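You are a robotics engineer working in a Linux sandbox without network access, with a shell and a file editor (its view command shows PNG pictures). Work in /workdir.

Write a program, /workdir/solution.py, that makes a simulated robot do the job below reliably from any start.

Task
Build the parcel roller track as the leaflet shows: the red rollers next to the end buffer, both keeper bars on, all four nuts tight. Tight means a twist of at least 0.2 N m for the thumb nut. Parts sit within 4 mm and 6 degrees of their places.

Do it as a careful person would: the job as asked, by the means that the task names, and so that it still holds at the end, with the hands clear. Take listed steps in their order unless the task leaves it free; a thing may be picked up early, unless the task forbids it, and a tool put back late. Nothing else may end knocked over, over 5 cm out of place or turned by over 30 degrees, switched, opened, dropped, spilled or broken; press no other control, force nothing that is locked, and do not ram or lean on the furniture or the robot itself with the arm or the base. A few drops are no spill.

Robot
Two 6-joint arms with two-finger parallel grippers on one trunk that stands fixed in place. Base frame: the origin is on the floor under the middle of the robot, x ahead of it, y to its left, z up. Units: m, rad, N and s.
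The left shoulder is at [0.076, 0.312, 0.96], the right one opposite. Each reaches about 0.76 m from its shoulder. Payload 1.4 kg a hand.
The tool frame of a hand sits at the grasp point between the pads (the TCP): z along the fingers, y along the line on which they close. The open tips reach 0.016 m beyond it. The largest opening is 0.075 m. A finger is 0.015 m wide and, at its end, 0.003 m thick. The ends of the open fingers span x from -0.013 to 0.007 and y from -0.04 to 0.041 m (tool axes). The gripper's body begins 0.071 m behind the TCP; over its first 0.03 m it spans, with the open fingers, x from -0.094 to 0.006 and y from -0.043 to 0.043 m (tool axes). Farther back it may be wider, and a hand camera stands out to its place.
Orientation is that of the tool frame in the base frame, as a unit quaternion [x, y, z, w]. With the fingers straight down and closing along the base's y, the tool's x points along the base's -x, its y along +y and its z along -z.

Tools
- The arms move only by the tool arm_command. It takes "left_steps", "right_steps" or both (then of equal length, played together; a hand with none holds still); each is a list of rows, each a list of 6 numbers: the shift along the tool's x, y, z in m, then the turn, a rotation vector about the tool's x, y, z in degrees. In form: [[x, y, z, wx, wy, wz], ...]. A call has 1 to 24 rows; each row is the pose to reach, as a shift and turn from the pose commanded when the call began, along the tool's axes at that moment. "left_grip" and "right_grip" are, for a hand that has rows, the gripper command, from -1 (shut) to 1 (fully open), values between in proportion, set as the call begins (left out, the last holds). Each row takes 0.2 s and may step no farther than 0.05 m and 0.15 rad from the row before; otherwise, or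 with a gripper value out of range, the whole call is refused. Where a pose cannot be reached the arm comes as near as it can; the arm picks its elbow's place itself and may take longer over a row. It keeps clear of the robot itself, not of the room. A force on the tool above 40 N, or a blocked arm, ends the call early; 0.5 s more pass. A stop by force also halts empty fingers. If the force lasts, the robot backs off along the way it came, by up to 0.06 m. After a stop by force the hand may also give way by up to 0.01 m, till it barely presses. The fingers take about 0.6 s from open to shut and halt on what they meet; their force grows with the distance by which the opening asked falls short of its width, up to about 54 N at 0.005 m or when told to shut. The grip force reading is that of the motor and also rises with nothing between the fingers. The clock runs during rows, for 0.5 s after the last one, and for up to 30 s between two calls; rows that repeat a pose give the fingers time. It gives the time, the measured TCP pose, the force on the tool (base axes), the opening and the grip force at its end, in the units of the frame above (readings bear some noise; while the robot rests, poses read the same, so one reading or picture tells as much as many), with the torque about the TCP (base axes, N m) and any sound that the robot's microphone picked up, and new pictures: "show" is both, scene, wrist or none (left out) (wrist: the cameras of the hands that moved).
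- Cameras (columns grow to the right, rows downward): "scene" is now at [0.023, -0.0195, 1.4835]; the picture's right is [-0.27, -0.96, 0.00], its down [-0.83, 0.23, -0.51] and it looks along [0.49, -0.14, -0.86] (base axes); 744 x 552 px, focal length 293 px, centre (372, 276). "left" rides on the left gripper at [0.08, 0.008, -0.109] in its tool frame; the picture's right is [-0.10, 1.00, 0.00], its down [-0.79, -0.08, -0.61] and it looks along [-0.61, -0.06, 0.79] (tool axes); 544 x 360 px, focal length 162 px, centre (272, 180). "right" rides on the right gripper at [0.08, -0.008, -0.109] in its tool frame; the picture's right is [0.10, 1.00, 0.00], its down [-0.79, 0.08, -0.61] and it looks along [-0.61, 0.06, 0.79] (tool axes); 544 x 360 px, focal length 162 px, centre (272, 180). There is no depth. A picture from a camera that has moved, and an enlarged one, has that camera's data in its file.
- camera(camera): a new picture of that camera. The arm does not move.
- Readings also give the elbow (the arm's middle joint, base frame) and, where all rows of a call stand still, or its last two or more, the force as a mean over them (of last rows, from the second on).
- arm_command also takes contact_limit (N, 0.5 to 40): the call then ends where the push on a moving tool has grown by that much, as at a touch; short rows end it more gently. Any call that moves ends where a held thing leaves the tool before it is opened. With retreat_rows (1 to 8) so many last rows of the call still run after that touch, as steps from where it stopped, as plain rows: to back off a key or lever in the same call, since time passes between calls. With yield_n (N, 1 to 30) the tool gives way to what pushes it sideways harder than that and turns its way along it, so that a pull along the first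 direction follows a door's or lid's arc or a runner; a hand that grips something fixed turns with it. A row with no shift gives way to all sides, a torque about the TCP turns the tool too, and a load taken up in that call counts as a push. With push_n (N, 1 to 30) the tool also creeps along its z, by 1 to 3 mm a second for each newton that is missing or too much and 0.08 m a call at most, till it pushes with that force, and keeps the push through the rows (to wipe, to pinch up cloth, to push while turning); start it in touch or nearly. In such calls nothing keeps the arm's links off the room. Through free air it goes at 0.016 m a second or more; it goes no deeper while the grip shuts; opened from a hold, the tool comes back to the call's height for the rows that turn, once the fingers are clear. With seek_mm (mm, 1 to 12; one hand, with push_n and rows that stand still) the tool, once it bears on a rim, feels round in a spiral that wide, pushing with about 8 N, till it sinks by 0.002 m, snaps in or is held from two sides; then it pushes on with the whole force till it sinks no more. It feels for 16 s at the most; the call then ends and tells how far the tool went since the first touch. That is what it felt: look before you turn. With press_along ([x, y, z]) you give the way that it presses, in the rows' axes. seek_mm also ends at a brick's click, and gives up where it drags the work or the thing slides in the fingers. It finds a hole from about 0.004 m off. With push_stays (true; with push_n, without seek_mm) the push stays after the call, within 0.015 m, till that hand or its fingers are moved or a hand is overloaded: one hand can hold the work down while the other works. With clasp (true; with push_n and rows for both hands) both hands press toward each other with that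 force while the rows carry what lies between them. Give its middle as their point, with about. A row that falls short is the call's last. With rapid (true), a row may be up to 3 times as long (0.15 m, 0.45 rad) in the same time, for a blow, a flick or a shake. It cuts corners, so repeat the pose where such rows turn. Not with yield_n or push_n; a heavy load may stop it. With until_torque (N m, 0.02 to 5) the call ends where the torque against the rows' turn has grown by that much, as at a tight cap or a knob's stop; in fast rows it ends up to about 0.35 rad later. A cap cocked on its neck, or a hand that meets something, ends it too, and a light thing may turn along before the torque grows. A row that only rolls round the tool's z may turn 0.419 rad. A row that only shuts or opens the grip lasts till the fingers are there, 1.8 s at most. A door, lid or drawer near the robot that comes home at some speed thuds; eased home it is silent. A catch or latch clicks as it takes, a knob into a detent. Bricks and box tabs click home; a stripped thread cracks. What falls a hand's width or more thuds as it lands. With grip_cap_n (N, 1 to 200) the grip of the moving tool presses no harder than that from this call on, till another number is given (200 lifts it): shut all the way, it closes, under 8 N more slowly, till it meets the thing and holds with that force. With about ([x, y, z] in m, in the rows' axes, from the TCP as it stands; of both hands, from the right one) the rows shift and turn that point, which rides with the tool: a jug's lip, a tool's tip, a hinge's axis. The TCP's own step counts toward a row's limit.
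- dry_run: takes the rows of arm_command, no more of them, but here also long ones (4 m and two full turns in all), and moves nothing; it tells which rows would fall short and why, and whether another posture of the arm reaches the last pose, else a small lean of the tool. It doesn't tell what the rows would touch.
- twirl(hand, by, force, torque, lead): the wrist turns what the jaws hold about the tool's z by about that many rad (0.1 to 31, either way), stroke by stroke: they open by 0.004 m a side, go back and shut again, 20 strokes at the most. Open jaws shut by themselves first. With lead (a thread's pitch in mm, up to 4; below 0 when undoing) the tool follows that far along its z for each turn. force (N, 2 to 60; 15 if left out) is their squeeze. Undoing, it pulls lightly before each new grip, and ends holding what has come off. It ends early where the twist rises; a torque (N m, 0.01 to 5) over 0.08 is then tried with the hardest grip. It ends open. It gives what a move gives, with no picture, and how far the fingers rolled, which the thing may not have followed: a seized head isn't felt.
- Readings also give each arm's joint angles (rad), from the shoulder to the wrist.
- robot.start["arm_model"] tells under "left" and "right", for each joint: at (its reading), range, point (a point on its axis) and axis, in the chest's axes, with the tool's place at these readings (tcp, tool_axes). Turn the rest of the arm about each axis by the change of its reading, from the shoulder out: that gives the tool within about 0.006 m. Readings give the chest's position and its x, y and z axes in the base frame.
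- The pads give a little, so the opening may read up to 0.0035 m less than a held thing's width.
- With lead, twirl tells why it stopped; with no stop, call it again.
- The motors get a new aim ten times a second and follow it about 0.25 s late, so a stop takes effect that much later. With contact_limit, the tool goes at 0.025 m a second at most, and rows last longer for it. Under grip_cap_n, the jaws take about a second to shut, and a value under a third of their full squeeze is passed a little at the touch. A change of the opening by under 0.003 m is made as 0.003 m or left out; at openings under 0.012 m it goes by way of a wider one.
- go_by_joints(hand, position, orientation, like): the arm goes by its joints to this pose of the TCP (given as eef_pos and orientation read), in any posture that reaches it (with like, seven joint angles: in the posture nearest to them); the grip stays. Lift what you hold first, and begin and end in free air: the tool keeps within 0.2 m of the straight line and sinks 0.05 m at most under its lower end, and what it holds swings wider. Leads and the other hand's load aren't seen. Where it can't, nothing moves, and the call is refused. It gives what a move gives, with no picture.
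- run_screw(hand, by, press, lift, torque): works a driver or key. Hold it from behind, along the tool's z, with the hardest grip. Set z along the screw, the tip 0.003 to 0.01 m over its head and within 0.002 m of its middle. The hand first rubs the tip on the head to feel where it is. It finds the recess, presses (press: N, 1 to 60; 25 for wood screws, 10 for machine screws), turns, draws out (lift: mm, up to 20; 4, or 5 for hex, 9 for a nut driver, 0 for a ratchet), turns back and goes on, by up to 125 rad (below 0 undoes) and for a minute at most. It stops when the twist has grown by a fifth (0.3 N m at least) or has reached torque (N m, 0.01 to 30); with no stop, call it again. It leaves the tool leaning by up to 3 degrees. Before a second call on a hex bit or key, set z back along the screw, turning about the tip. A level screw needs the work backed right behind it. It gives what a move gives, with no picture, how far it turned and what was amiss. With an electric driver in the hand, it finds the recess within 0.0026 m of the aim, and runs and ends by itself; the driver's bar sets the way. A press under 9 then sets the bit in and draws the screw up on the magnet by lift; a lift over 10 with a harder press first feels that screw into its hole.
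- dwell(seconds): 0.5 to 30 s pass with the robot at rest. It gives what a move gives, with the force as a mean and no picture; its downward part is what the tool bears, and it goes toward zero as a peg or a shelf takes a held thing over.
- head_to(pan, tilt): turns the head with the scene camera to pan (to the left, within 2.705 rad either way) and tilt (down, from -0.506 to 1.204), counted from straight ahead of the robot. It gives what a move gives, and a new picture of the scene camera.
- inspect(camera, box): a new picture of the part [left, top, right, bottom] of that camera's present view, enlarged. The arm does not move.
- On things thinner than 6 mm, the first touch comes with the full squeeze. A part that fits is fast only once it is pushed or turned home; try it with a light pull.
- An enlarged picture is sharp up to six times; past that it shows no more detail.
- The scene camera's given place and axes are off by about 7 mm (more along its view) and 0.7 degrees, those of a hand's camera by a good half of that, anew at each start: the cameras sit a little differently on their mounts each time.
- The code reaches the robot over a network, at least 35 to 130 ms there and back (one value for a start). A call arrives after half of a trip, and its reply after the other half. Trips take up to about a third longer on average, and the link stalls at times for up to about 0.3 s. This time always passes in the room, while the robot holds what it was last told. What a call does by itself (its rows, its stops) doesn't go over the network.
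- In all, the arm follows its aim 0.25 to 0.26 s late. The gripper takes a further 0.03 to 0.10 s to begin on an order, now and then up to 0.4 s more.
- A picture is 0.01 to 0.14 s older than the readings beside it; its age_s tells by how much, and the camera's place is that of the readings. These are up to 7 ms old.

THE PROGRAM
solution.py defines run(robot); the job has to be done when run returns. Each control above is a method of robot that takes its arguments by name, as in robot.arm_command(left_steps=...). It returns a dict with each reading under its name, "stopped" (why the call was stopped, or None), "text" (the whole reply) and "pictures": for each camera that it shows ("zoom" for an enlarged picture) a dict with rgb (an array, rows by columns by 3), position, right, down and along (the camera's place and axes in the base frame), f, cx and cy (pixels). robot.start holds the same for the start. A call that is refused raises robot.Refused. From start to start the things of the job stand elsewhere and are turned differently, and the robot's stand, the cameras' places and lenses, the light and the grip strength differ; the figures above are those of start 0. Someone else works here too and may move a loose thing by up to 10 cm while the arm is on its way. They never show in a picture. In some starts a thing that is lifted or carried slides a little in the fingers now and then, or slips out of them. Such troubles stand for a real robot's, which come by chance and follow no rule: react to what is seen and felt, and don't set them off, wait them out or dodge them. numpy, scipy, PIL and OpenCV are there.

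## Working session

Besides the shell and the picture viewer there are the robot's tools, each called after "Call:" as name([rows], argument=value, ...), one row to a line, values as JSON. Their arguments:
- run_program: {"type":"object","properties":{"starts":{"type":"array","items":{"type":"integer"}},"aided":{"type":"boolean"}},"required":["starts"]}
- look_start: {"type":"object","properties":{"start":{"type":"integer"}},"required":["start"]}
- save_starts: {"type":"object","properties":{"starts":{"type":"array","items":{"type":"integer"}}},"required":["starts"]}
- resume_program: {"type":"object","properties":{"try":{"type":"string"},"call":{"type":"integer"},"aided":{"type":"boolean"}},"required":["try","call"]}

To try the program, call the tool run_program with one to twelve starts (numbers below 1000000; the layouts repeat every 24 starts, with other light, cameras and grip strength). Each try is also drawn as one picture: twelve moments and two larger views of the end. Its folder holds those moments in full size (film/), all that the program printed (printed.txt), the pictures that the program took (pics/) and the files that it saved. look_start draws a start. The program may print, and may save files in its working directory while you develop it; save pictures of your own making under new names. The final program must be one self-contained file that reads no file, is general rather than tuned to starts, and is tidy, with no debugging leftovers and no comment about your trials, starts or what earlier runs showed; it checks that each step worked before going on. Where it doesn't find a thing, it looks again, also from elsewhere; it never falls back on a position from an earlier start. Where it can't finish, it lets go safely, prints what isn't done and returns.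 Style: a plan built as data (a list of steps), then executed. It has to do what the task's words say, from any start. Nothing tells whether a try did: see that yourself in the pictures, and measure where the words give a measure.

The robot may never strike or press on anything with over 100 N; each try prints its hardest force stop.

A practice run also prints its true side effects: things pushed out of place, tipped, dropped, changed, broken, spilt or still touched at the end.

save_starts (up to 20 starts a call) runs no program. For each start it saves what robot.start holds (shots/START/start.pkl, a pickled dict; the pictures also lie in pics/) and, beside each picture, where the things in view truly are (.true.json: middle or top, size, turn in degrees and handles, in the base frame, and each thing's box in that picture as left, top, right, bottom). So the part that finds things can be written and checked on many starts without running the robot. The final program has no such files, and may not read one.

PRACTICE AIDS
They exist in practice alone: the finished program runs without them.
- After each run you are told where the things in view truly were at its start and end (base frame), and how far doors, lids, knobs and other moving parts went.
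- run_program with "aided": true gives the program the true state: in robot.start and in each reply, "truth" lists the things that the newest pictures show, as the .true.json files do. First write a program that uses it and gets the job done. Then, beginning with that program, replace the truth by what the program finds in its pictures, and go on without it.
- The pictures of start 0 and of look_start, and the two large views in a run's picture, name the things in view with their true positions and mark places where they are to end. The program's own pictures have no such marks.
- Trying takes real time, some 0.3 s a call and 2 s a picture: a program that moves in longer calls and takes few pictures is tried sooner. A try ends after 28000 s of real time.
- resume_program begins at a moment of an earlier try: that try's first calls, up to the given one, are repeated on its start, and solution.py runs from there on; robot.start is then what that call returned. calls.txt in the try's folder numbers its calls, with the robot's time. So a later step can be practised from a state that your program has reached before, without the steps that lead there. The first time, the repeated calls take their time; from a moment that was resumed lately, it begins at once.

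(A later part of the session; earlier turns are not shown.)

```bash
cd /workdir/dev; cat p4_see.py p5_arm.py p6_robot.py
```

```text
# ---------------------------------------------------------------- pictures and the fit of shapes to them

FEW = 20        # edge points: fewer prove little


class Thing:
    """Something with a pose T, and mostly a shape. It moves with its parent: the table, a rack, the frame or a hand."""

    def __init__(self, kind, T, parent=None, shape=None):
        self.kind, self.shape = kind, shape or SHAPES.get(kind)
        self.parent, self.local = None, None
        self.grips, self.origin = {}, None      # while it is held: by which hands, and where it can be put back
        self.seat = None                        # the place on its parent that slots or pins keep it in
        self.fallen = False                     # it may lie any way up, and on other parts
        self.seen, self.sought, self.cov = 0, 0, None
        self.put(T, parent)

    def put(self, T, parent=None):
        self.parent = parent or self.parent
        self.local = inv(self.parent.T) @ T if self.parent else T

    @property
    def T(self):
        return self.parent.T @ self.local if self.parent else self.local

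    @property
    def p(self):
        return self.T[:3, 3]

    @property
    def line(self):
        """The thing itself and all that it rides on."""
        return [self] + (self.parent.line if self.parent else [])

    def hold(self, hands):
        """Notes the poses of the hands that grip it, in its own axes."""
        self.grips = {hand: inv(self.T) @ hand.T for hand in hands}

    def follow(self):
        """Takes the pose that agrees best with where the hands that grip it are now."""
        marks = 0.01 * np.vstack([np.eye(3), -np.eye(3)])
        own = np.vstack([apply(G, marks) for G in self.grips.values()])
        now = np.vstack([apply(hand.T, marks) for hand in self.grips])
        R = Rotation.align_vectors(now - now.mean(0), own - own.mean(0))[0].as_matrix()
        self.put(pose(now.mean(0) - R @ own.mean(0), R))

    @property
    def share(self):
        """The share of its visible edges that the last fit found where they should be."""
        return self.seen / max(self.sought, FEW)


def told_pose(shot):
    axes = np.array([shot["right"], shot["down"], shot["along"]], float).T
    return pose(shot["position"], Rotation.from_matrix(axes).as_matrix())


def table_colour(rgb):
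    """The colour of the table, told by its surplus of green, which is the same in warm and in cold light."""
    x = cv2.blur(rgb[..., :3], (3, 3))[::3, ::3].reshape(-1, 3).astype(float) + 1
    tint = np.log(x) @ [[-1, 1], [2, 0], [-1, -1]]
    green = np.all(np.abs(tint - (0.43, -0.1)) < (0.15, 0.45), 1) & (x[:, 1] > 35)
    if green.mean() < 0.01:
        return None
    return np.median(x[np.all(np.abs(tint - np.median(tint[green], 0)) < 0.12, 1) & (x[:, 1] > 35)], 0)


def likeness(rgb, green):
    """For each colour in the last axis: how much it looks like TABLE, BLUE, ... (0 to 1), judged against the table."""
    def over(x, edge, width):
        return np.clip((x - edge) / width + 0.5, 0, 1)

    log = np.log((rgb + 4) / (green + 4))
    a, b, light = log[..., 0] - log[..., 1], log[..., 2] - log[..., 1], log.mean(-1)
    blue = over(b - a, 0.3, 0.2)
    red = over(a, 0.72, 0.2)
    yellow = over(-b - a, 0.05, 0.2) * over(-b, 0.3, 0.15)
    wood = over(a - b, 0.3, 0.15) * over(a, 0.22, 0.1) * (1 - yellow) * (1 - red)
    greenish = over(-np.hypot(a, b), -0.15, 0.1)
    table = greenish * over(light, -1.1, 0.3)
    plain = (1 - blue) * (1 - red) * (1 - yellow)
    steel = plain * over(light, -0.8, 0.3) * (1 - 0.7 * table) * (1 - 0.7 * wood)
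    black = plain * over(-light, 0.38, 0.35) * (1 - 0.7 * table)
    return np.stack([(table + greenish) / 2, blue, yellow, wood, red, steel, black, over(-light, 0, 0.4),
                     plain * over(-light, 0.4, 0.3), 1 - plain * over(-light, 0.55, 0.3)], -1)


class Picture:
    def __init__(self, shot, camera, green):
        self.camera = camera
        self.rgb = shot["rgb"][..., :3].astype(np.float32)
        self.f, self.centre = shot["f"], np.array([shot["cx"], shot["cy"]], float)
        self.size = np.array(self.rgb.shape[1::-1])
        self.green = green
        self.blurred = {}

    def project(self, points):
        """Pixels of points that are given in the camera's axes."""
        return self.centre + self.f * points[..., :2] / np.maximum(points[..., 2:], 1e-3)

    def rays(self, pixels):
        pixels = np.asarray(pixels, float)
        return unit(np.concatenate([(pixels - self.centre) / self.f, np.ones_like(pixels[..., :1])], -1))

    def sample(self, pixels, scale):
        if scale not in self.blurred:
            self.blurred[scale] = cv2.GaussianBlur(self.rgb, (0, 0), 0.6 * scale)
        grid = (pixels - 0.5).astype(np.float32)
        return cv2.remap(self.blurred[scale], grid, None, cv2.INTER_LINEAR, borderMode=cv2.BORDER_REPLICATE)

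    def place(self, things):
        """The things' shapes with their poses in the camera's axes."""
        view = inv(self.camera.T)
        return [(thing.shape, view @ thing.T) for thing in things]


def cast(placed, rays):
    """First hits of the camera's rays on (shape, pose in the camera's axes) pairs: depth, colour, normal."""
    depth, colour, normal = np.full(len(rays), np.inf), np.full(len(rays), TABLE), np.zeros((len(rays), 3))
    for shape, T in placed:
        t, c, n = shape.cast(inv(T)[:3, 3], rays @ T[:3, :3])
        better = t < depth
        depth[better], colour[better], normal[better] = t[better], c[better], n[better] @ T[:3, :3].T
    return depth, colour, normal


def visible_edges(picture, placed, wanted, scale, most=400):
    """Edge points of placed[i], i in wanted, that the picture should show, with the colours on their two sides."""
    owner, local, seen_at, across = [], [], [], []
    for i in wanted:
        shape, T = placed[i]
        points, tangents = shape.edges(inv(T)[:3, 3])
        X = apply(T, points)
        pixels = picture.project(X)
        run = picture.project(X + MM * tangents @ T[:3, :3].T) - pixels
        speed = np.linalg.norm(run, axis=1)
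        ok = np.flatnonzero((X[:, 2] > 0.02) & (speed > 0.2 * picture.f * MM / np.maximum(X[:, 2], 0.02))
                            & np.all((pixels > 4 * scale) & (pixels < picture.size - 4 * scale), 1))
        steps = np.cumsum(np.minimum(speed[ok] * Shape.SPACING / MM, 3 * scale))
        if len(ok):
            ok = ok[np.unique((steps / max(3 * scale, steps[-1] / (3 * most))).astype(int), return_index=True)[1]]
        owner.append(np.full(len(ok), i))
        local.append(points[ok])
        seen_at.append(X[ok])
        across.append(unit(run[ok][:, ::-1] * [1, -1]))
    owner, local, X, across = (np.concatenate(v) for v in (owner, local, seen_at, across))
    ok = cast(placed, unit(X))[0] > np.linalg.norm(X, axis=1) - 0.4 * MM
    owner, local, X, across = owner[ok], local[ok], X[ok], across[ok]
    offsets = np.array([-2.2 * scale, -0.1, 0.1, 2.2 * scale])[:, None, None]
    depth, colour, normal = cast(placed, picture.rays(picture.project(X) + offsets * across).reshape(-1, 3))
    depth, colour, normal = depth.reshape(4, -1), colour.reshape(4, -1), normal.reshape(4, -1, 3)
    rise = (normal[3] - normal[0]) @ picture.camera.T[2, :3]
    finger = np.array([shape in FINGERS.values() for shape, _ in placed])[owner]
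    plain = (colour[0] == colour[1]) & (colour[2] == colour[3]) & (finger | np.all(colour != HAND, 0))
    crease = ((normal[1] * normal[2]).sum(1) < 0.9) & (np.abs(rise) > 0.5) & (colour[0] != STEEL) & ~finger
    ok = plain & ((colour[0] != colour[3]) | crease)
    colour[(colour != HAND) & finger] = NOT_HAND
    matt_crease = (colour[0] == colour[3]) & (colour[0] != YELLOW)
    sign = np.sign(rise) * matt_crease + (colour[0] == HOLE) - 1 * (colour[3] == HOLE)
    return owner[ok], local[ok], X[ok], across[ok], colour[0][ok], colour[3][ok], sign[ok]


def find_edges(picture, pixels, across, before, after, sign, scale, reach):
    """Searches across each expected edge for a step between its two colours. Gives pixels and which were found."""
    reach = np.broadcast_to(reach, len(pixels))[:, None]
    n = int(np.ceil(reach.max() / scale * 2))
    offsets = np.arange(-n - 6, n + 7) * scale / 2
    line = pixels[:, None] + offsets[:, None] * across[:, None]
    side = (across[:, ::-1] * [1, -1])[:, None] * scale
    profile = sum(picture.sample(line + k * side, scale) for k in (-1, 0, 1)) / 3
    like = likeness(profile, picture.green)
    root = np.sqrt(profile + 4)
    step = root[:, 7:-3] - root[:, 3:-7]
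    strength = np.where(sign[:, None] == 0, np.linalg.norm(step, axis=2), step.sum(2) * sign[:, None] / 1.73)
    rows = np.arange(len(pixels))
    other = like[rows, :, np.maximum(before, after)]
    like[..., TABLE] = np.maximum(like[..., TABLE], 0.5 - other)        # beyond the table, anything else may show
    like[..., YELLOW] = np.maximum(like[..., YELLOW], 0.6 * like[..., WOOD])        # brown where it mirrors the hand
    gate = like[rows, 1:-11, before] * like[rows, 11:-1, after]
    lower, middle, upper = strength[:, :-2], strength[:, 1:-1], strength[:, 2:]
    peak = (middle >= lower) & (middle > upper) & (middle > 0.3) & (gate > 0.2) & (np.abs(offsets[6:-6]) <= reach)
    score = peak * gate * middle / (middle + 1.5) * np.exp(-0.5 * (offsets[6:-6] / (0.7 * reach)) ** 2)
    best = score.argmax(1)
    lower, middle, upper = lower[rows, best], middle[rows, best], upper[rows, best]
    fine = np.clip((upper - lower) / np.maximum(2 * (2 * middle - lower - upper), 1e-6), -0.5, 0.5)
    return pixels + (offsets[6 + best] + fine * scale / 2)[:, None] * across, score[rows, best] > 0


def fit(pictures, things, doubts, slack, wanted=None):
    """Moves all that is in doubt (things, cameras, what carries them) until the things' edges match the pictures.

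    doubts tells how far each may be off, in shifts and turns along its own axes; slack, how far (rad) each round
    searches. Only the edges of the wanted things count (left out: all but the robot); the others just hide.
    """
    free = list(doubts)
    prior = [thing.local for thing in free]
    weight = 1 / np.square(np.concatenate([doubts[thing] for thing in free]))
    wanted = wanted or [thing for thing in things if thing.kind not in ("hand", "finger")]
    indices = [things.index(thing) for thing in wanted]

    def misses(picture, owner, local, found, across, moves):
        stack, camera = np.array([thing.T for thing in things])[owner], picture.camera.T
        points = np.einsum("nij,nj->ni", stack[:, :3, :3], local) + stack[:, :3, 3]
        X = apply(inv(camera), points)
        z = np.maximum(X[:, 2], 1e-3)
        pull = np.c_[across, -(across * X[:, :2]).sum(1) / z] * (picture.f / z)[:, None] @ camera[:3, :3].T
        J = np.zeros((len(X), len(weight)))
        for k, thing in enumerate(free):
            rows, T = np.flatnonzero(moves[owner, k]), thing.T
            own = pull[rows] @ T[:3, :3] * moves[owner[rows], k, None]
            J[rows, 6 * k:6 * k + 6] = np.c_[own, np.cross(apply(inv(T), points[rows]), own)]
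        return ((found - picture.project(X)) * across).sum(1), J

    for angle in slack:
        matches, sought = [], np.zeros(len(things), int)
        for picture in pictures:
            scale = int(np.clip(angle * picture.f / 12, 1, 3))
            owner, local, X, across, *looks = visible_edges(picture, picture.place(things), indices, scale)
            if len(owner):
                reach = np.maximum(3, angle * picture.f * np.clip(0.18 / X[:, 2], 1, 3))
                found, ok = find_edges(picture, picture.project(X), across, *looks, scale, reach)
                moves = np.array([[(f in thing.line) - (f in picture.camera.line) for f in free] for thing in things])
                matches.append((picture, reach[ok], owner[ok], local[ok], found[ok], across[ok], moves))
                sought += np.bincount(owner, minlength=len(things))
        for narrowing in (0.6, 0.4, 0.25, 0.15, 0.1):
            offs = [inv(thing.local) @ P for thing, P in zip(free, prior)]
            pull = weight * np.concatenate([np.r_[off[:3, 3], turn_of(off)] for off in offs])
            normal, seen = np.diag(weight), np.zeros(len(things), int)
            for picture, reach, *match in matches:
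                miss, J = misses(picture, *match)
                width = np.maximum(0.6, narrowing * reach)
                w = 0.1 / width ** 2 / (1 + (miss / width) ** 2) ** 2
                normal += J.T @ (J * w[:, None])
                pull += J.T @ (w * miss)
                seen += np.bincount(match[0][np.abs(miss) < np.maximum(1.5, 0.3 * reach)], minlength=len(things))
            for thing, step in zip(free, np.linalg.solve(normal, pull).reshape(-1, 6)):
                thing.local = thing.local @ pose(step[:3], turn(step[3:]))
    for i in indices:
        things[i].seen, things[i].sought = seen[i], sought[i]
    cov = np.linalg.inv(normal)
    for k, thing in enumerate(free):
        thing.cov = cov[6 * k:6 * k + 6, 6 * k:6 * k + 6]
    return seen.sum() / max(sought.sum(), FEW)


def doubt(shift, angle):
    """Doubt along and about a thing's x, y and z, given in mm and degrees."""
    return np.maximum(np.r_[np.broadcast_to(shift, 3) * MM, np.broadcast_to(angle, 3) * DEG], 1e-6)


def flat_doubt(shift, angle):
    return doubt((shift, shift, 0), (0, 0, angle))


# ---------------------------------------------------------------- an arm's kinematics

def skew(v):
    return np.array([[0, -v[2], v[1]], [v[2], 0, -v[0]], [-v[1], v[0], 0]])


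class Chain:
    """Forward and inverse kinematics from the arm model that the robot gives at the start."""

    STRAIGHT = np.array([0, 1, 0, 0, 1, 0]) * np.pi / 2     # the arm points ahead, level

    def __init__(self, start, side):
        model = start["arm_model"][side]
        chest = pose(start["chest position"], np.array(start["chest axes"]).T)
        self.joints = [i for i, (low, high) in enumerate(model["range"]) if high > low]
        self.rest = np.array(model["at"])[self.joints]
        self.low, self.high = np.array(model["range"])[self.joints].T
        self.points = apply(chest, model["point"])[self.joints]
        self.axes = unit(np.array(model["axis"])[self.joints] @ chest[:3, :3].T)
        self.tool = chest @ pose(model["tcp"], Rotation.from_matrix(np.array(model["tool_axes"]).T).as_matrix())
        self.tool, self.points, self.axes = self.posture(self.STRAIGHT)
        self.rest = self.STRAIGHT
        self.base, self.shoulder, elbow, self.wrist, yaw_point, roll_point = self.points
        self.crossing = np.array([yaw_point[0], self.base[1], roll_point[2]])
        self.sense = np.round((self.axes * [EZ, EY, EY, EY, EZ, EX]).sum(1))
        self.upper, self.lower = (complex(*v[::2]) for v in (elbow - self.shoulder, self.wrist - elbow))

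    def posture(self, q):
        """The tool's pose, and each joint's point and axis."""
        R, t, points, axes = np.eye(3), np.zeros(3), [], []
        for point, axis, spin in zip(self.points, self.axes, turn(self.axes * (q - self.rest)[:, None])):
            points.append(R @ point + t)
            axes.append(R @ axis)
            R = R @ spin
            t = points[-1] - R @ point
        return pose(t, R) @ self.tool, np.array(points), np.array(axes)

    def jacobian(self, q):
        T, points, axes = self.posture(q)
        return np.vstack([np.cross(axes, T[:3, 3] - points).T, axes.T])

    def solve(self, T):
        """The joint angles for a tool pose, and the room left (m of reach; 10 degrees of a joint count as 0.03)."""
        moved = T @ inv(self.tool)
        crossing = apply(moved, self.crossing)
        swing = np.arctan2(*(crossing - self.base)[1::-1])
        R = turn(-EZ * swing) @ moved[:3, :3]
        pitch, roll = np.arctan2(-R[2, 0], R[0, 0]), np.arctan2(-R[1, 2], R[1, 1])
        side = np.arcsin(np.clip(R[1, 0], -1, 1))
        out = length((crossing - self.base)[:2]) - (self.shoulder - self.base)[0]
        span = complex(out, crossing[2] - self.shoulder[2])
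        span -= complex(*(self.crossing - self.wrist)[::2]) * np.exp(-1j * pitch)
        a, b = abs(self.upper), abs(self.lower)
        bend = np.arccos(np.clip((abs(span) ** 2 - a * a - b * b) / (2 * a * b), -1, 1))
        lift = np.angle(span / (a + b * np.exp(-1j * bend)))
        shoulder, elbow = np.angle(self.upper) - lift, bend + np.angle(self.lower / self.upper)
        q = self.STRAIGHT + self.sense * [swing, shoulder, elbow, pitch - shoulder - elbow, side, roll]
        return q, min(a + b - abs(span), 0.17 * np.minimum(q - self.low, self.high - q).min())


# ---------------------------------------------------------------- the robot

DOWN = np.diag([-1.0, 1.0, -1.0])


def tool_turn(yaw=0.0, lean=0.0, tip=0.0):
    """Fingers down, leaning away from the camera's side by lean, then tipped sideways about the yawed x."""
    return turn(EZ * yaw) @ turn(EX * tip) @ turn(-EY * lean) @ DOWN


def between(A, B, share):
    """A pose on the way from A to B, whose yaw never passes behind the arm."""
    a, b = (Rotation.from_matrix(T[:3, :3] @ DOWN).as_euler("ZXY") for T in (A, B))
    R = Rotation.from_euler("ZXY", a + share * (b - a)).as_matrix() @ DOWN
    return pose(A[:3, 3] + share * (B[:3, 3] - A[:3, 3]), R)


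class Hand(Thing):
    """An arm's hand: where it is told to be (aim), where it reads (read) and where it truly is (T).

    The error of the reading is learnt from the hand's pictures, by a Kalman filter over the offsets of the six joints,
    the offset of the arm's foot, and a local rest that fades as the hand moves on.
    """

    SPREAD = np.r_[doubt(0, 2)[3:], doubt(0, 2)[3:], doubt(12, 0.8), doubt(1.5, 0.4)]
    WIDEST = 0.075

    def __init__(self, start, side):
        super().__init__("hand", np.eye(4))
        self.side, self.outward = side, 1 if side == "left" else -1
        self.chain = Chain(start, side)
        self.fingers = [Thing("finger", np.eye(4), self, FINGERS[s]) for s in FINGERS]
        self.error, self.error_cov = np.zeros(18), np.diag(self.SPREAD ** 2)
        self.note(start)
        self.aim, self.last_look, self.aim_known, self.calibrated = self.read, self.read, True, False
        self.last_open = self.WIDEST
        self.camera = Thing("camera", told_pose(start["pictures"][side]), self)

    def note(self, reply):
        side = self.side
        self.read = pose(reply[side + "_eef_pos"], Rotation.from_quat(reply[side + "_orientation"]).as_matrix())
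        self.opening = reply[side + "_opening"]
        self.force, self.torque = np.array(reply[side + "_force"]), np.array(reply[side + "_torque"])
        self.local = self.truly(self.read)
        for s, finger in zip(FINGERS, self.fingers):
            finger.local = pose(EY * s * self.opening / 2)

    def effect(self, read):
        """How the error's 18 numbers move the tool at this reading."""
        foot = np.eye(6)
        foot[:3, 3:] = -skew(read[:3, 3] - self.chain.base)
        return np.c_[self.chain.jacobian(self.chain.solve(read)[0]), foot, np.eye(6)]

    def truly(self, read):
        return nudged(read, self.effect(read) @ self.error)

    def reading_for(self, T, rounds=3):
        read = T
        for _ in range(rounds):
            read = nudged(T, -self.effect(read) @ self.error)
        return read

    def room(self, T):
        return self.chain.solve(self.reading_for(T, 1))[1]

    def path(self, A, B):
        """The way between two readings, as a function of its share: straight, or else by the joints and no lower."""
        (qa, room_a), (qb, room_b) = self.chain.solve(A), self.chain.solve(B)

        def straight(share):
            return between(A, B, share)

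        def by_joints(share):
            T = self.chain.posture(qa + share * (qb - qa))[0]
            return shifted(T, EZ * max(0.0, (straight(share) - T)[2, 3]))

        least = min(self.chain.solve(straight(k / 8))[1] for k in range(1, 8))
        return by_joints if least < min(0.008, room_a, room_b) - 0.001 and min(room_a, room_b) > 0 else straight

    def learn(self):
        """Takes the pose that a fit has just given the hand into the filter."""
        way = gap(self.last_look, self.read)
        keep = np.r_[np.ones(12), np.full(6, np.exp(-0.15 - length(way[:3]) / 0.1 - length(way[3:]) / 0.5))]
        error = keep * self.error
        cov = self.error_cov * np.outer(keep, keep) + np.diag((1 - keep ** 2) * self.SPREAD ** 2)
        H, axes = self.effect(self.read), np.kron(np.eye(2), self.T[:3, :3])
        found = gap(self.read, self.T)
        gain = cov @ H.T @ np.linalg.inv(H @ cov @ H.T + axes @ self.cov @ axes.T)
        self.error, self.error_cov = error + gain @ (found - H @ error), cov - gain @ H @ cov
        self.error[12:] += found - H @ self.error
        self.last_look = self.read

    def unsure(self):
        """The doubt about the hand's pose, along its own axes."""
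        H = np.kron(np.eye(2), self.T[:3, :3].T) @ self.effect(self.read)
        return np.hypot(np.sqrt(np.diag(H @ self.error_cov @ H.T)), doubt(2.5, 0.7))


class Body:
    """The robot's calls, with moves given as lists of poses."""

    def __init__(self, robot):
        self.robot, self.reply = robot, robot.start
        self.hands = [Hand(robot.start, side) for side in HANDS]
        self.greens = {}

    def call(self, name, **arguments):
        self.reply = getattr(self.robot, name)(**arguments)
        if "left_eef_pos" in self.reply:
            for hand in self.hands:
                hand.note(self.reply)
        return self.reply

    def picture(self, name, camera, box=None):
        """A new picture of a camera, or of a box in its view."""
        if box is None:
            shot = self.call("camera", camera=name)["pictures"][name]
        else:
            shot = self.call("inspect", camera=name, box=[int(edge) for edge in box])["pictures"]["zoom"]
        return self.developed(name, shot, camera, box is None or name not in HANDS)

    def developed(self, name, shot, camera, shows_table=True):
        green = table_colour(shot["rgb"]) if shows_table else None
        if green is not None:
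            self.greens[name] = green
        return Picture(shot, camera, self.greens.get(name, np.array([100.0, 130.0, 110.0])))

    def play(self, rows, opening=None, **options):
        """Sends each hand its list of aims, one a row. Tells why the arms stopped early, if they did."""
        count = len(next(iter(rows.values())))
        for first in range(0, count, 24):
            arguments = dict(options)
            for hand, aims in rows.items():
                steps = [inv(hand.aim) @ aim for aim in aims[first:first + 24]]
                arguments[hand.side + "_steps"] = [np.r_[D[:3, 3], turn_of(D) / DEG].tolist() for D in steps]
                if opening is not None:
                    arguments[hand.side + "_grip"] = 2 * opening / Hand.WIDEST - 1
                    hand.last_open = opening or hand.last_open
            reply = self.call("arm_command", **arguments)
            stopped = reply["stopped"] or "out of reach" in reply["text"] and "cut short at the end of the arm's reach"
            for hand, aims in rows.items():
                hand.aim = hand.read if stopped else aims[first:first + 24][-1]
                hand.aim_known &= not stopped
            if stopped:
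                return stopped
        return None

    def move(self, ways, speed=0.15, **options):
        """Takes each hand's aim through its list of poses, in step with the other hand's."""
        rows = {hand: [] for hand in ways}
        ends = [{hand: hand.aim for hand in ways}] + [dict(zip(ways, poses)) for poses in zip(*ways.values())]
        for begin, end in zip(ends, ends[1:]):
            paths = {hand: hand.path(begin[hand], end[hand]) for hand in ways}
            gaps = [gap(path(k / 8), path((k + 1) / 8)) for path in paths.values() for k in range(8)]
            count = int(8 * max(max(length(g[:3]) / (0.2 * speed), length(g[3:]) / 0.14) for g in gaps)) + 1
            for hand, path in paths.items():
                rows[hand] += [path((k + 1) / count) for k in range(count)]
        return self.play(rows, **options)
```

```bash
cd /workdir/dev; cat p7_scene.py
```

```text
# ---------------------------------------------------------------- what lies where

def on_frame(x, y, z):
    return pose(np.array([x, y, z]) * MM)


ROLLER_SEATS = [on_frame(x, 0, AXLE_Z) for x in SLOTS]
BAR_SEATS = [on_frame(np.mean(STUDS), y, RAIL_TOP + 8) for y in (-RAIL_Y, RAIL_Y)]
NUT_SEATS = [on_frame(x, y, RAIL_TOP + 16 + 9) for y in (-RAIL_Y, RAIL_Y) for x in STUDS]
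BUFFER_SEAT = on_frame(PIN_X, 0, TIE_TOP + 25)
RACK_SEATS = [on_frame(x, 0, RACK_AXLE_Z) for x in RACK_SLOTS]
ROLLERS = ("steel", "red")
KIT = {"frame": 1, "rack": 2, "steel": 6, "red": 2, "bar": 2, "nut": 4, "buffer": 1}
PLAY = {"bar": doubt((0.3, 0.3, 0.1), 0.03), "nut": doubt((0.3, 0.3, 3), (1, 1, 0)), "buffer": doubt((0.5, 0.5, 2), 1),
        **dict.fromkeys(ROLLERS, doubt((0.3, 1.5, 0.2), (0.1, 0, 0.2)))}
ASIDE = [np.r_[side * 0.012 * axis, 0, 0, 0] for axis in (EX, EZ, EY) for side in (1, -1)]      # further guesses
SLIDES = [np.array([x * MM, 0, z * MM, 0, angle * DEG, 0])                                      # between the pads
          for angle in (0, 8, -8) for x, z in ((0, 0), (0, -5), (0, 5), (5, 0), (-5, 0))][1:]
SIDES = [turn(EZ * yaw * DEG) @ turn(EY * tilt * DEG)                                           # of a fallen nut
         for tilt, step in ((0, 360), (180, 360), (90, 45), (45, 90), (135, 90)) for yaw in range(0, 360, step)]
DEPTHS = list(product((0, -0.02, 0.02, -0.04, 0.04), repeat=2))                                 # of a long part's ends
CELL = 0.0025
CELLS = CELL * np.mgrid[80:320, -280:280, :1].transpose(1, 2, 3, 0)[:, :, 0]                    # on the table
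SPOTS = CELLS[::4, ::4]
COLOURS = {"frame": BLUE, "rack": WOOD, "bar": YELLOW, "buffer": BLACK, "nut": BLACK, "red": RED, "steel": STEEL}
YAWS = {"frame": (0, 180), "rack": (0, 90), "bar": (0,), "buffer": (90, 75, 105, 60, 120), "nut": (0,),
        **dict.fromkeys(ROLLERS, (90,))}        # that a part may have against the length of its patch in a picture
# The parts that may fall, as rows of balls: the place along the part and the radius of each, in mm.
BALLS = {"bar": [(x, 8) for x in range(-190, 191, 5)], "nut": [(0, 9)],
         **dict.fromkeys(ROLLERS, [(x, 14.1) for x in range(-52, 53, 13)] + [(x, 3.8) for x in (-78, -71, 71, 78)])}


def first_of(option):
    return option[0]


def cells_of(points, step=CELL):
    """The indices of the points in the table's grid of that step."""
    cells = np.round((np.clip(points, CELLS[0, 0], SPOTS[-1, -1]) - CELLS[0, 0]) / step).astype(int)
    return cells[..., 0], cells[..., 1]


def ball_floor(relief, radius):
    """How high the middle of a ball rests over each cell of a relief."""
    n = int(radius / CELL)
    rise = radius ** 2 - np.square(CELL * np.mgrid[-n:n + 1, -n:n + 1]).sum(0)
    return grey_dilation(relief, footprint=rise > 0, structure=np.sqrt(np.abs(rise)))


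def lies_flat(part, shift=MM, tilt=DEG):
    return abs(part.local[2, 3] + part.shape.low[2]) < shift and part.local[2, 2] > np.cos(tilt)


def colour_match(picture, things, thing):
    """How well the picture's colours agree with the thing's, where it should be in sight (0 to 1)."""
    (shape, T), = picture.place([thing])
    outline = np.clip(picture.project(apply(T, shape.points)), 0, picture.size - 1)
    grid = np.stack(np.meshgrid(*np.linspace(outline.min(0), outline.max(0), 45).T), -1).reshape(-1, 2)
    rays = picture.rays(grid)
    depth, colour, _ = cast([(shape, T)], rays)
    hit = np.flatnonzero(np.isfinite(depth))
    hit = hit[depth[hit] < cast(picture.place([t for t in things if t is not thing]), rays[hit])[0]]
    if len(hit) < 10:
        return 0.0
    return likeness(picture.sample(grid[None, hit], 1)[0], picture.green)[np.arange(len(hit)), colour[hit]].mean()


def overlap(a, b):
    inner = apply(inv(b.T) @ a.T, 0.5 * a.shape.points)
    return np.all((inner > b.shape.low) & (inner < b.shape.high), 1).any()


class Scene:
    """The parts on the table, found in the scene camera's picture and followed up in the hands' pictures."""

    USUAL_HEIGHT = 0.74     # of a workbench: the first guess, which the fit corrects

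    def __init__(self, body):
        self.body, self.parts = body, []
        self.table = Thing("table", pose(EZ * self.USUAL_HEIGHT))
        self.eye, self.box, self.space, self.levelled = None, None, None, False

    @property
    def things(self):
        return self.parts + [t for hand in self.body.hands for t in [hand] + hand.fingers]

    @property
    def frame(self):
        return next(iter(self.all("frame")), None)

    def all(self, *kinds):
        return [part for part in self.parts if part.kind in kinds]

    def add(self, parent, kind, local, seat=None):
        self.parts.append(Thing(kind, parent.T @ local, parent))
        self.parts[-1].seat = seat
        return self.parts[-1]

    def remove(self, part):
        self.parts = [other for other in self.parts if part not in other.line]

    def at(self, holder, seat):
        """The part that sits in a seat of the frame or a rack."""
        return next((part for part in self.parts
                     if part.parent is holder and length((part.local[:3, 3] - seat[:3, 3])[:2]) < 6 * MM), None)

    def on_studs(self, bar):
        return any(bar is self.at(self.frame, seat) for seat in BAR_SEATS)

    def on_level(self, picture, pixels, height):
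        """Where the pixels' rays meet the level at that height over the table (x, y)."""
        T = picture.camera.T
        rays = picture.rays(pixels) @ T[:3, :3].T
        return T[:2, 3] + rays[:, :2] * ((self.table.p[2] + height - T[2, 3]) / np.minimum(rays[:, 2], -0.05))[:, None]

    @staticmethod
    def colours_of(picture):
        """Each pixel's likeness to the colours, and whether it lies within the table's outline."""
        like = likeness(cv2.GaussianBlur(picture.rgb, (0, 0), 0.8), picture.green)
        lit = (like[..., TABLE] > 0.6) & (picture.rgb[..., 1] > 0.6 * picture.green[1])
        lit = cv2.morphologyEx(lit.astype(np.uint8), cv2.MORPH_OPEN, np.ones((5, 5), np.uint8))
        outlines = cv2.findContours(lit, cv2.RETR_EXTERNAL, cv2.CHAIN_APPROX_SIMPLE)[0]
        inside = np.zeros(lit.shape, np.uint8)
        if outlines:
            largest = max(map(cv2.contourArea, outlines))
            hull = cv2.convexHull(np.vstack([o for o in outlines if cv2.contourArea(o) > 0.05 * largest]))
            cv2.fillConvexPoly(inside, hull, 1)
        return like, inside > 0

    def within_reach(self, points):
        return np.min([np.linalg.norm(points[..., :2] - hand.chain.base[:2], axis=-1) for hand in self.body.hands], 0) < 0.73

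    def unexplained(self, picture, mask, like=None):
        """The mask without the pixels that should show a known thing; given their likenesses, in just its colour."""
        colour = cast(picture.place(self.things), picture.rays(np.c_[columns, rows] + 0.5))[1]
        known = colour != TABLE
        if like is not None:
            known &= (colour >= HOLE) | (like[rows, columns, colour] > 0.25)
        mask = mask.astype(np.uint8)
        mask[rows[known], columns[known]] = 0
        return cv2.morphologyEx(mask, cv2.MORPH_OPEN, np.ones((3, 3), np.uint8))

    def patches(self, picture, mask, height, join):
        """The patches of a mask that no known thing covers, as rectangles on a level: middle, size and yaw."""
        mask = self.unexplained(picture, mask)
        width = 2 * int(join * picture.f / 2) + 1
        count, labels = cv2.connectedComponents(cv2.dilate(mask, np.ones((width, width), np.uint8)))
        points, labels = self.on_level(picture, np.c_[columns, rows] + 0.5, height), labels[rows, columns]
        for label in np.argsort(-np.bincount(labels, minlength=count)):
            if (labels == label).sum() > (0.012 * picture.f) ** 2:
                middle, (a, b), angle = cv2.minAreaRect(points[labels == label].astype(np.float32))
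                yield np.array(middle), np.array([max(a, b), min(a, b)]), (angle + 90 * (a < b)) * DEG

    def flat_guesses(self, picture, kind, mask):
        """Groups of poses flat on the table that the unexplained patches of the kind's colour suggest."""
        shape = SHAPES[kind]
        size = shape.high - shape.low
        rest = 0 if kind == "frame" else -shape.low[2]
        own, join = np.sort(size[:2])[::-1], {"frame": 0.03, "rack": 0.035}.get(kind, 0.002)
        for middle, seen, yaw in self.patches(picture, mask, rest + (shape.high + shape.low)[2] / 2, join):
            if self.within_reach(middle) and 0.55 * own[0] < seen[0] < 1.3 * own[0] + size[2]:
                spare = seen - own - np.clip(seen - own, 0, size[2])
                options = [(0, -s / 2, s / 2) if abs(s) > 0.015 else (0,) for s in spare]
                yield [flat_pose([*middle, rest], yaw) @ flat_pose([x, y, 0], extra * DEG)
                       for x, y, extra in product(*options, YAWS[kind])]

    def relief(self):
        """How high the known parts stand over each cell of the table."""
        eye = CELLS.mean((0, 1)) + 50 * EZ
        rays = unit(CELLS - eye).reshape(-1, 3)
        depth = cast([(part.shape, inv(self.table.T @ pose(eye)) @ part.T) for part in self.parts], rays)[0]
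        return np.maximum(eye[2] + depth * rays[:, 2], 0).reshape(CELLS.shape[:2])

    def fallen_guesses(self, picture, kind, mask, like):
        """Groups of poses in which a part would rest on the table or on others, and cover unexplained pixels of the mask."""
        along, radii = np.array(BALLS[kind]).T * MM
        girth, half, relief = radii.max(), along.max() + radii.max(), self.relief()
        floors = {radius: ball_floor(relief, radius) for radius in set(radii)}
        signs = self.unexplained(picture, mask, like) - 1.0 * ~mask
        signs, view = cv2.GaussianBlur(signs, (0, 0), 0.004 * picture.f), inv(picture.camera.T) @ self.table.T

        def sign_at(points):
            pixels = np.clip(picture.project(apply(view, points)), 0, picture.size - 1).astype(int)
            return signs[pixels[..., 1], pixels[..., 0]]

        rests = (CELLS + floors[girth][..., None] * EZ)[::2, ::2]
        likely = np.max([sign_at(rests + rise * EZ) for rise in (0, 0.015, 0.03)], 0) > 0.2
        spots, found = CELLS[::2, ::2][likely & self.within_reach(rests)], []
        slopes = np.array(sorted(range(-20, 21), key=abs)) * 0.0025 / half
        for yaw in np.arange(0, np.pi, 0.008 / half):
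            way, side, _ = turn(EZ * yaw).T
            heights = np.array([floors[radius][cells_of(spots + x * way)] for x, radius in zip(along, radii)])
            levels = np.array([(heights - slope * along[:, None]).max(0) for slope in slopes])
            middles, axes = spots + levels.min(0)[:, None] * EZ, way + slopes[levels.argmin(0), None] * EZ
            spine = middles + along[radii == girth, None, None] * axes
            around = np.concatenate([[*spine + end * (girth + 0.009) * side, middles + end * (half + 0.009) * axes]
                                     for end in (-1, 1)])
            scores = sign_at(spine).mean(0) - np.maximum(sign_at(around), 0).mean(0)
            found += [(scores[i], pose(middles[i], turn(EZ * yaw) @ turn(-EY * np.arctan(axes[i, 2]))))
                      for i in np.argsort(-scores)[:60] if scores[i] > 0.15]
        while found:
            T = max(found, key=first_of)[1]
            found = [other for other in found if length((other[1] - T)[:3, 3]) > 0.012]
            if kind == "nut":
                yield [pose(T[:3, 3] + 0.004 * EZ * (1 - abs(R[2, 2])), R) for R in SIDES[:10]]
            else:
                yield [T @ flat_pose((0, 0, 0), np.pi / 2 * (kind in ROLLERS))]

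    def fill(self, picture, holder, seats, kinds, rises=(0,)):
        """Adds the missing parts that the picture shows in a holder's empty seats, or that much above them."""
        for seat in seats:
            options = [Thing(kind, holder.T @ shifted(seat, EZ * rise), holder)
                       for kind, rise in product(kinds, rises) if kind in self.missing() and not self.at(holder, seat)]
            matches = [colour_match(picture, self.things, option) for option in options]
            if max(matches, default=0) > 0.55:
                best = options[np.argmax(matches)]
                self.add(holder, best.kind, best.local, None if best.kind == "bar" else seat)

    def fill_seats(self, picture, holder):
        if holder.kind == "rack":
            self.fill(picture, holder, RACK_SEATS, ROLLERS)
        elif holder.kind == "frame":
            self.fill(picture, holder, BAR_SEATS, ("bar",))
            self.fill(picture, holder, ROLLER_SEATS, ROLLERS)
            if all(self.at(holder, seat) for seat in BAR_SEATS):
                self.fill(picture, holder, NUT_SEATS, ("nut",), (0, 0.006))
                self.fill(picture, holder, [BUFFER_SEAT], ("buffer",))

    def tried(self, picture, kind, local, load):
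        """Fits a part from a guess of its pose and its load. Gives its score, and the part with what it truly holds."""
        part = self.add(self.table, kind, local)
        part.fallen = kind in BALLS and not lies_flat(part)
        load = [self.add(part, *item) for item in load]
        doubts = {part: self.doubt_about(part) if part.fallen else flat_doubt(10, 0 if kind == "nut" else 8)}
        if kind == "frame" and not self.levelled:
            doubts[picture.camera] = doubt((0, 0, 15), 0)
        level = picture.camera.local
        fit([picture], self.things, doubts, (0.025, 0.014, 0.008), [part] + load)
        self.parts = [other for other in self.parts if other not in load or colour_match(picture, self.things, other) > 0.5]
        self.fill_seats(picture, part)
        group = [other for other in self.parts if part in other.line]
        score = fit([picture], self.things, doubts, (0.006, 0.004), group) * colour_match(picture, self.things, part)
        self.remove(part)
        level, picture.camera.local = picture.camera.local, level
        return score, [other for other in group if other in [part] + load or other.share > 0.45], level

    def good_trials(self, picture, kind, guesses, least, load=()):
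        """The best trial of each group of guesses, where it scores at least that much."""
        trials = [max((self.tried(picture, kind, T, load) for T in group), key=first_of) for group in guesses]
        return sorted((trial for trial in trials if trial[0] > least), key=first_of, reverse=True)

    def find_flat(self, picture, kind, mask, earlier):
        """Adds the missing parts of a kind that lie flat. What can fall is, after the first time, sought only where it was."""
        load = [(part.kind, part.local, part.seat) for part in earlier if part.parent.kind == kind == "frame"]
        count = None
        while kind in self.missing() and count != len(self.parts):
            count = len(self.parts)
            guesses = [[part.local] for part in earlier if part.kind == kind and part.parent is self.table]
            if not (earlier and kind in BALLS):
                guesses += islice(self.flat_guesses(picture, kind, mask), 8)
            for _, group, level in self.good_trials(picture, kind, guesses, 0.6 if kind in BALLS else 0.4, load):
                if kind in self.missing() and not any(overlap(group[0], other) for other in self.all(kind)):
                    self.parts += group
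                    picture.camera.local = level

    def find_fallen(self, picture, kind, mask, like):
        """Adds the missing parts of a kind wherever they lie. Of rival poses, the one that explains the most wins."""
        while kind in self.missing():
            guesses = [*islice(self.flat_guesses(picture, kind, mask), 6), *islice(self.fallen_guesses(picture, kind, mask, like), 6)]
            found = [(score * np.sqrt(part.sought), part) for score, (part,), _ in self.good_trials(picture, kind, guesses, 0.4)
                     if not any(overlap(part, other) for other in self.all(kind))]
            if not found:
                return
            self.parts.append(max(found, key=first_of)[1])

    def find_missing(self, picture, earlier):
        """Adds the missing parts that the picture shows. What the earlier frame held is checked and kept."""
        like, inside = self.colours_of(picture)
        masks = {kind: (like[..., colour] > 0.5) & inside for kind, colour in COLOURS.items()}
        for kind in COLOURS:
            self.find_flat(picture, kind, masks[kind], earlier)
        if self.frame:
            masks["nut"] |= masks["bar"]        # the boss is yellow
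            for kind in BALLS:
                self.find_fallen(picture, kind, masks[kind], like)
            for holder in self.all("frame", "rack"):
                self.fill_seats(picture, holder)

    def aim_head(self, pan):
        """Turns the head to the table, and picks the part of its view round the blue frame."""
        shot = self.body.call("head_to", pan=pan, tilt=0.98)["pictures"]["scene"]
        self.eye, self.levelled = Thing("camera", told_pose(shot)), False
        picture = self.body.developed("scene", shot, self.eye)
        like, inside = self.colours_of(picture)
        self.parts, self.box = [], None
        for middle, size, _ in self.patches(picture, (like[..., BLUE] > 0.5) & inside, 0.03, 0.03):
            if size[0] > 0.3:
                corners = [[*middle + (x, y), self.table.p[2]] for x in (-0.26, 0.3) for y in (-0.56, 0.56)]
                pixels = picture.project(apply(inv(self.eye.T), corners))
                half = picture.size / 2 * min(1, (np.ptp(pixels, axis=0) / picture.size).max())
                centre = np.clip((pixels.min(0) + pixels.max(0)) / 2, half, picture.size - half)
                self.box = np.r_[centre - half, centre + half]
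                return

    def survey(self):
        """Finds all parts anew with the scene camera, whose head turns this way and that until it has the frame."""
        earlier = self.parts
        for pan in (None, 0.0, 0.35, -0.35)[self.eye is None:]:
            if pan is not None:
                self.aim_head(pan)
            picture, self.parts = self.body.picture("scene", self.eye, self.box), []
            self.find_missing(picture, earlier)
            if self.frame:
                break
        else:
            self.parts = earlier
            raise Trouble("the frame is not in sight")
        doubts = {part: flat_doubt(3, 0 if part.kind == "nut" else 2) for part in self.parts if part.parent is self.table}
        if not self.levelled:
            doubts.update({self.table: doubt((0, 0, 3), 0), picture.camera: doubt(7, 0.5)})
            self.levelled = True
        fit([picture], self.things, doubts, (0.008, 0.005, 0.004))
        self.map_table(picture)

    def map_table(self, picture):
        """Notes for each spot how far the table round it is free of all but the known parts."""
        like, inside = self.colours_of(picture)
        points = apply(inv(self.eye.T) @ self.table.T, SPOTS)
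        grid = picture.project(points).astype(np.float32)
        inside, green = (cv2.remap(mask.astype(np.uint8), grid, None, cv2.INTER_NEAREST)
                         for mask in (inside, like[..., TABLE] > 0.4))
        known = np.isfinite(cast(picture.place(self.parts), unit(points).reshape(-1, 3))[0]).reshape(inside.shape)
        bare = inside & (green | cv2.dilate(known.astype(np.uint8), np.ones((3, 3), np.uint8)))
        self.space = 0.01 * cv2.distanceTransform(np.pad(bare, 1), cv2.DIST_L2, 5)[1:-1, 1:-1] - 0.005

    def room_at(self, points):
        """How far the table is free round each of the points."""
        room = self.space[cells_of(points, 0.01)]
        for part in self.parts:
            if part.parent is self.table:
                own = apply(inv(part.T), points * (1, 1, 0) + EZ * (self.table.p[2] + 0.01))
                room = np.minimum(room, np.maximum(part.shape.low - own, own - part.shape.high).max(1))
        return room

    def missing(self):
        return [kind for kind in KIT if len(self.all(kind)) < KIT[kind]]

    def close_up(self, hand, picture, point):
        """An enlarged picture of a hand's camera, round a point."""
        centre, half = picture.project(apply(inv(hand.camera.T), point)), picture.size / 9
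        centre = np.clip(centre, half, picture.size - half)
        return self.body.picture(hand.side, hand.camera, np.r_[centre - half, centre + half])

    def calibrate(self, hand, picture):
        """Finds where the camera truly sits on the hand, from the outlines of the fingers."""
        things, before = [hand] + hand.fingers, hand.camera.local
        fit([picture], things, {hand.camera: doubt((3, 3, 6), 0)}, (0.1, 0.07, 0.04, 0.02), hand.fingers)
        pictures = [picture, self.close_up(hand, picture, hand.p)]
        share = fit(pictures, things, {hand.camera: doubt((3, 3, 6), 0.1)}, (0.02, 0.012, 0.006), hand.fingers)
        hand.calibrated = share > 0.6
        if not hand.calibrated:
            hand.camera.local = before

    def search(self, pictures, doubts, wanted, movers, slack, steps, wide=False):
        """Fits from where things should be; if that does not convince, more widely and with the movers nudged."""
        before, best = {thing: thing.local for thing in doubts}, None
        for attempt, step in enumerate([np.zeros(6), np.zeros(6), *steps][wide:], wide):
            for thing in doubts:
                thing.local = nudged(before[thing], step * (thing in movers))
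            share = fit(pictures, self.things, doubts, slack if attempt else slack[2:], wanted)
            agreed = best and all(length((thing.local - best[1][thing])[:3, 3]) < 2 * MM for thing in movers)
            if not best or share > best[0]:
                best = share, {thing: thing.local for thing in doubts}
            if share > (0.5 if agreed else 0.72):
                break
        for thing, local in best[1].items():
            thing.local = local

    def doubt_about(self, part):
        """How far a part may be from where it is thought to be, on what carries it."""
        spin = part.kind != "nut"
        turns = np.array([1, part.kind not in ROLLERS, spin])
        if part.fallen:
            return doubt(6, (5 if spin else 15) * turns)
        if part.parent is self.table:
            return flat_doubt(2, spin)
        if part.grips:
            across = np.square(next(iter(part.grips.values()))[:3, 1])
            return doubt(4 - 2 * across, (3 + 2 * across) * turns)
        return doubt((4, 2, 2), (1, 0.5, 0.5)) if part.seat is None else PLAY[part.kind]

    def locate(self, pictures, part):
        """Fits a fallen part from several guesses: a nut from all sides, a long part with its ends nearer and farther."""
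        middle, sight, trials = part.local[:3, 3], unit(part.p - self.eye.p), []
        tilt = np.cross(part.T[:3, part.shape.high.argmax()], sight) / part.shape.high.max()
        nearby = [nudged(part.local, np.r_[sight * (a + b), tilt * (a - b)] / 2) for a, b in DEPTHS]
        for part.local in [pose(middle, R) for R in SIDES] if part.kind == "nut" else nearby:
            share = fit(pictures, self.things, {part: self.doubt_about(part)}, (0.09, 0.05, 0.025, 0.012, 0.006), [part])
            trials.append((share * colour_match(pictures[-1], self.things, part), part.local))
            if trials[-1][0] > 0.75 and part.kind != "nut":
                break
        part.local = max(trials, key=first_of)[1]

    def sort_in(self, part):
        """Counts a part that has been located as no longer fallen if it stands upright or lies in a slot."""
        if part.kind == "nut" and lies_flat(part, 7 * MM, 20 * DEG):
            part.local, part.fallen = pose([*part.local[:2, 3], -part.shape.low[2]]), False
        for holder in self.all("frame", "rack") if part.kind in ROLLERS else ():
            for seat in RACK_SEATS if holder.kind == "rack" else ROLLER_SEATS:
                ends = apply(inv(holder.T @ seat) @ part.T, np.outer((-1, 1), EY * RAIL_Y * MM))
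                if np.all(np.abs(ends) < np.array([4, RAIL_Y + 8, 4.5]) * MM):
                    part.parent, part.local, part.seat, part.fallen = holder, seat, seat, False

    def look(self, hands, zoom_on=None, sought=()):
        """Fits the hands, what they hold and the parts near them to new pictures of the hands' cameras.

        Of the fallen parts, only the sought ones are fitted. Gives the pictures.
        """
        pictures = [self.body.picture(hand.side, hand.camera) for hand in hands]
        for hand, picture in zip(hands, pictures):
            if not hand.calibrated and hand.opening > 0.02 and not any(hand in part.grips for part in self.parts):
                self.calibrate(hand, picture)
        held = [part for part in self.parts if part.grips]
        for part in held:
            part.follow()
        for part in self.parts:
            if part.seat is not None:
                part.local = nudged(part.seat, gap(part.seat, part.local) * (PLAY[part.kind] * (1, 1, 1, 0, 0, 0) > MM))
        near = [part for part in self.parts if (part in sought or not part.fallen)
                and any(part.shape.distance(apply(inv(part.T), [hand.p]))[0] < 0.22 for hand in hands)]
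        firm = [part for part in near if not part.grips and not part.fallen]
        doubts = {hand: hand.unsure() for hand in hands} | {part: self.doubt_about(part) for part in near}
        self.search(pictures, {thing: doubts[thing] for thing in hands + firm}, firm, hands,
                    (0.14, 0.09, 0.05, 0.025, 0.012), ASIDE, any(doubts[hand][3:].max() > 1.5 * DEG for hand in hands))
        if zoom_on is not None:
            pictures += [self.close_up(hand, picture, hand.p if hands[1:] else zoom_on.p)
                         for hand, picture in zip(hands, pictures)]
        for part in held:
            part.follow()
            self.search(pictures, {part: doubts[part]}, [part], [part], (0.07, 0.04, 0.025, 0.012),
                        SLIDES[:4] if part.kind == "bar" else SLIDES)
        for part in near:
            if part.fallen:
                self.locate(pictures, part)
        fit(pictures, self.things, doubts, (0.012,) if zoom_on is None else (0.02, 0.012, 0.006), near)
        for hand in hands:
            hand.learn()
        for part in held:
            part.hold(part.grips)
        return pictures
```

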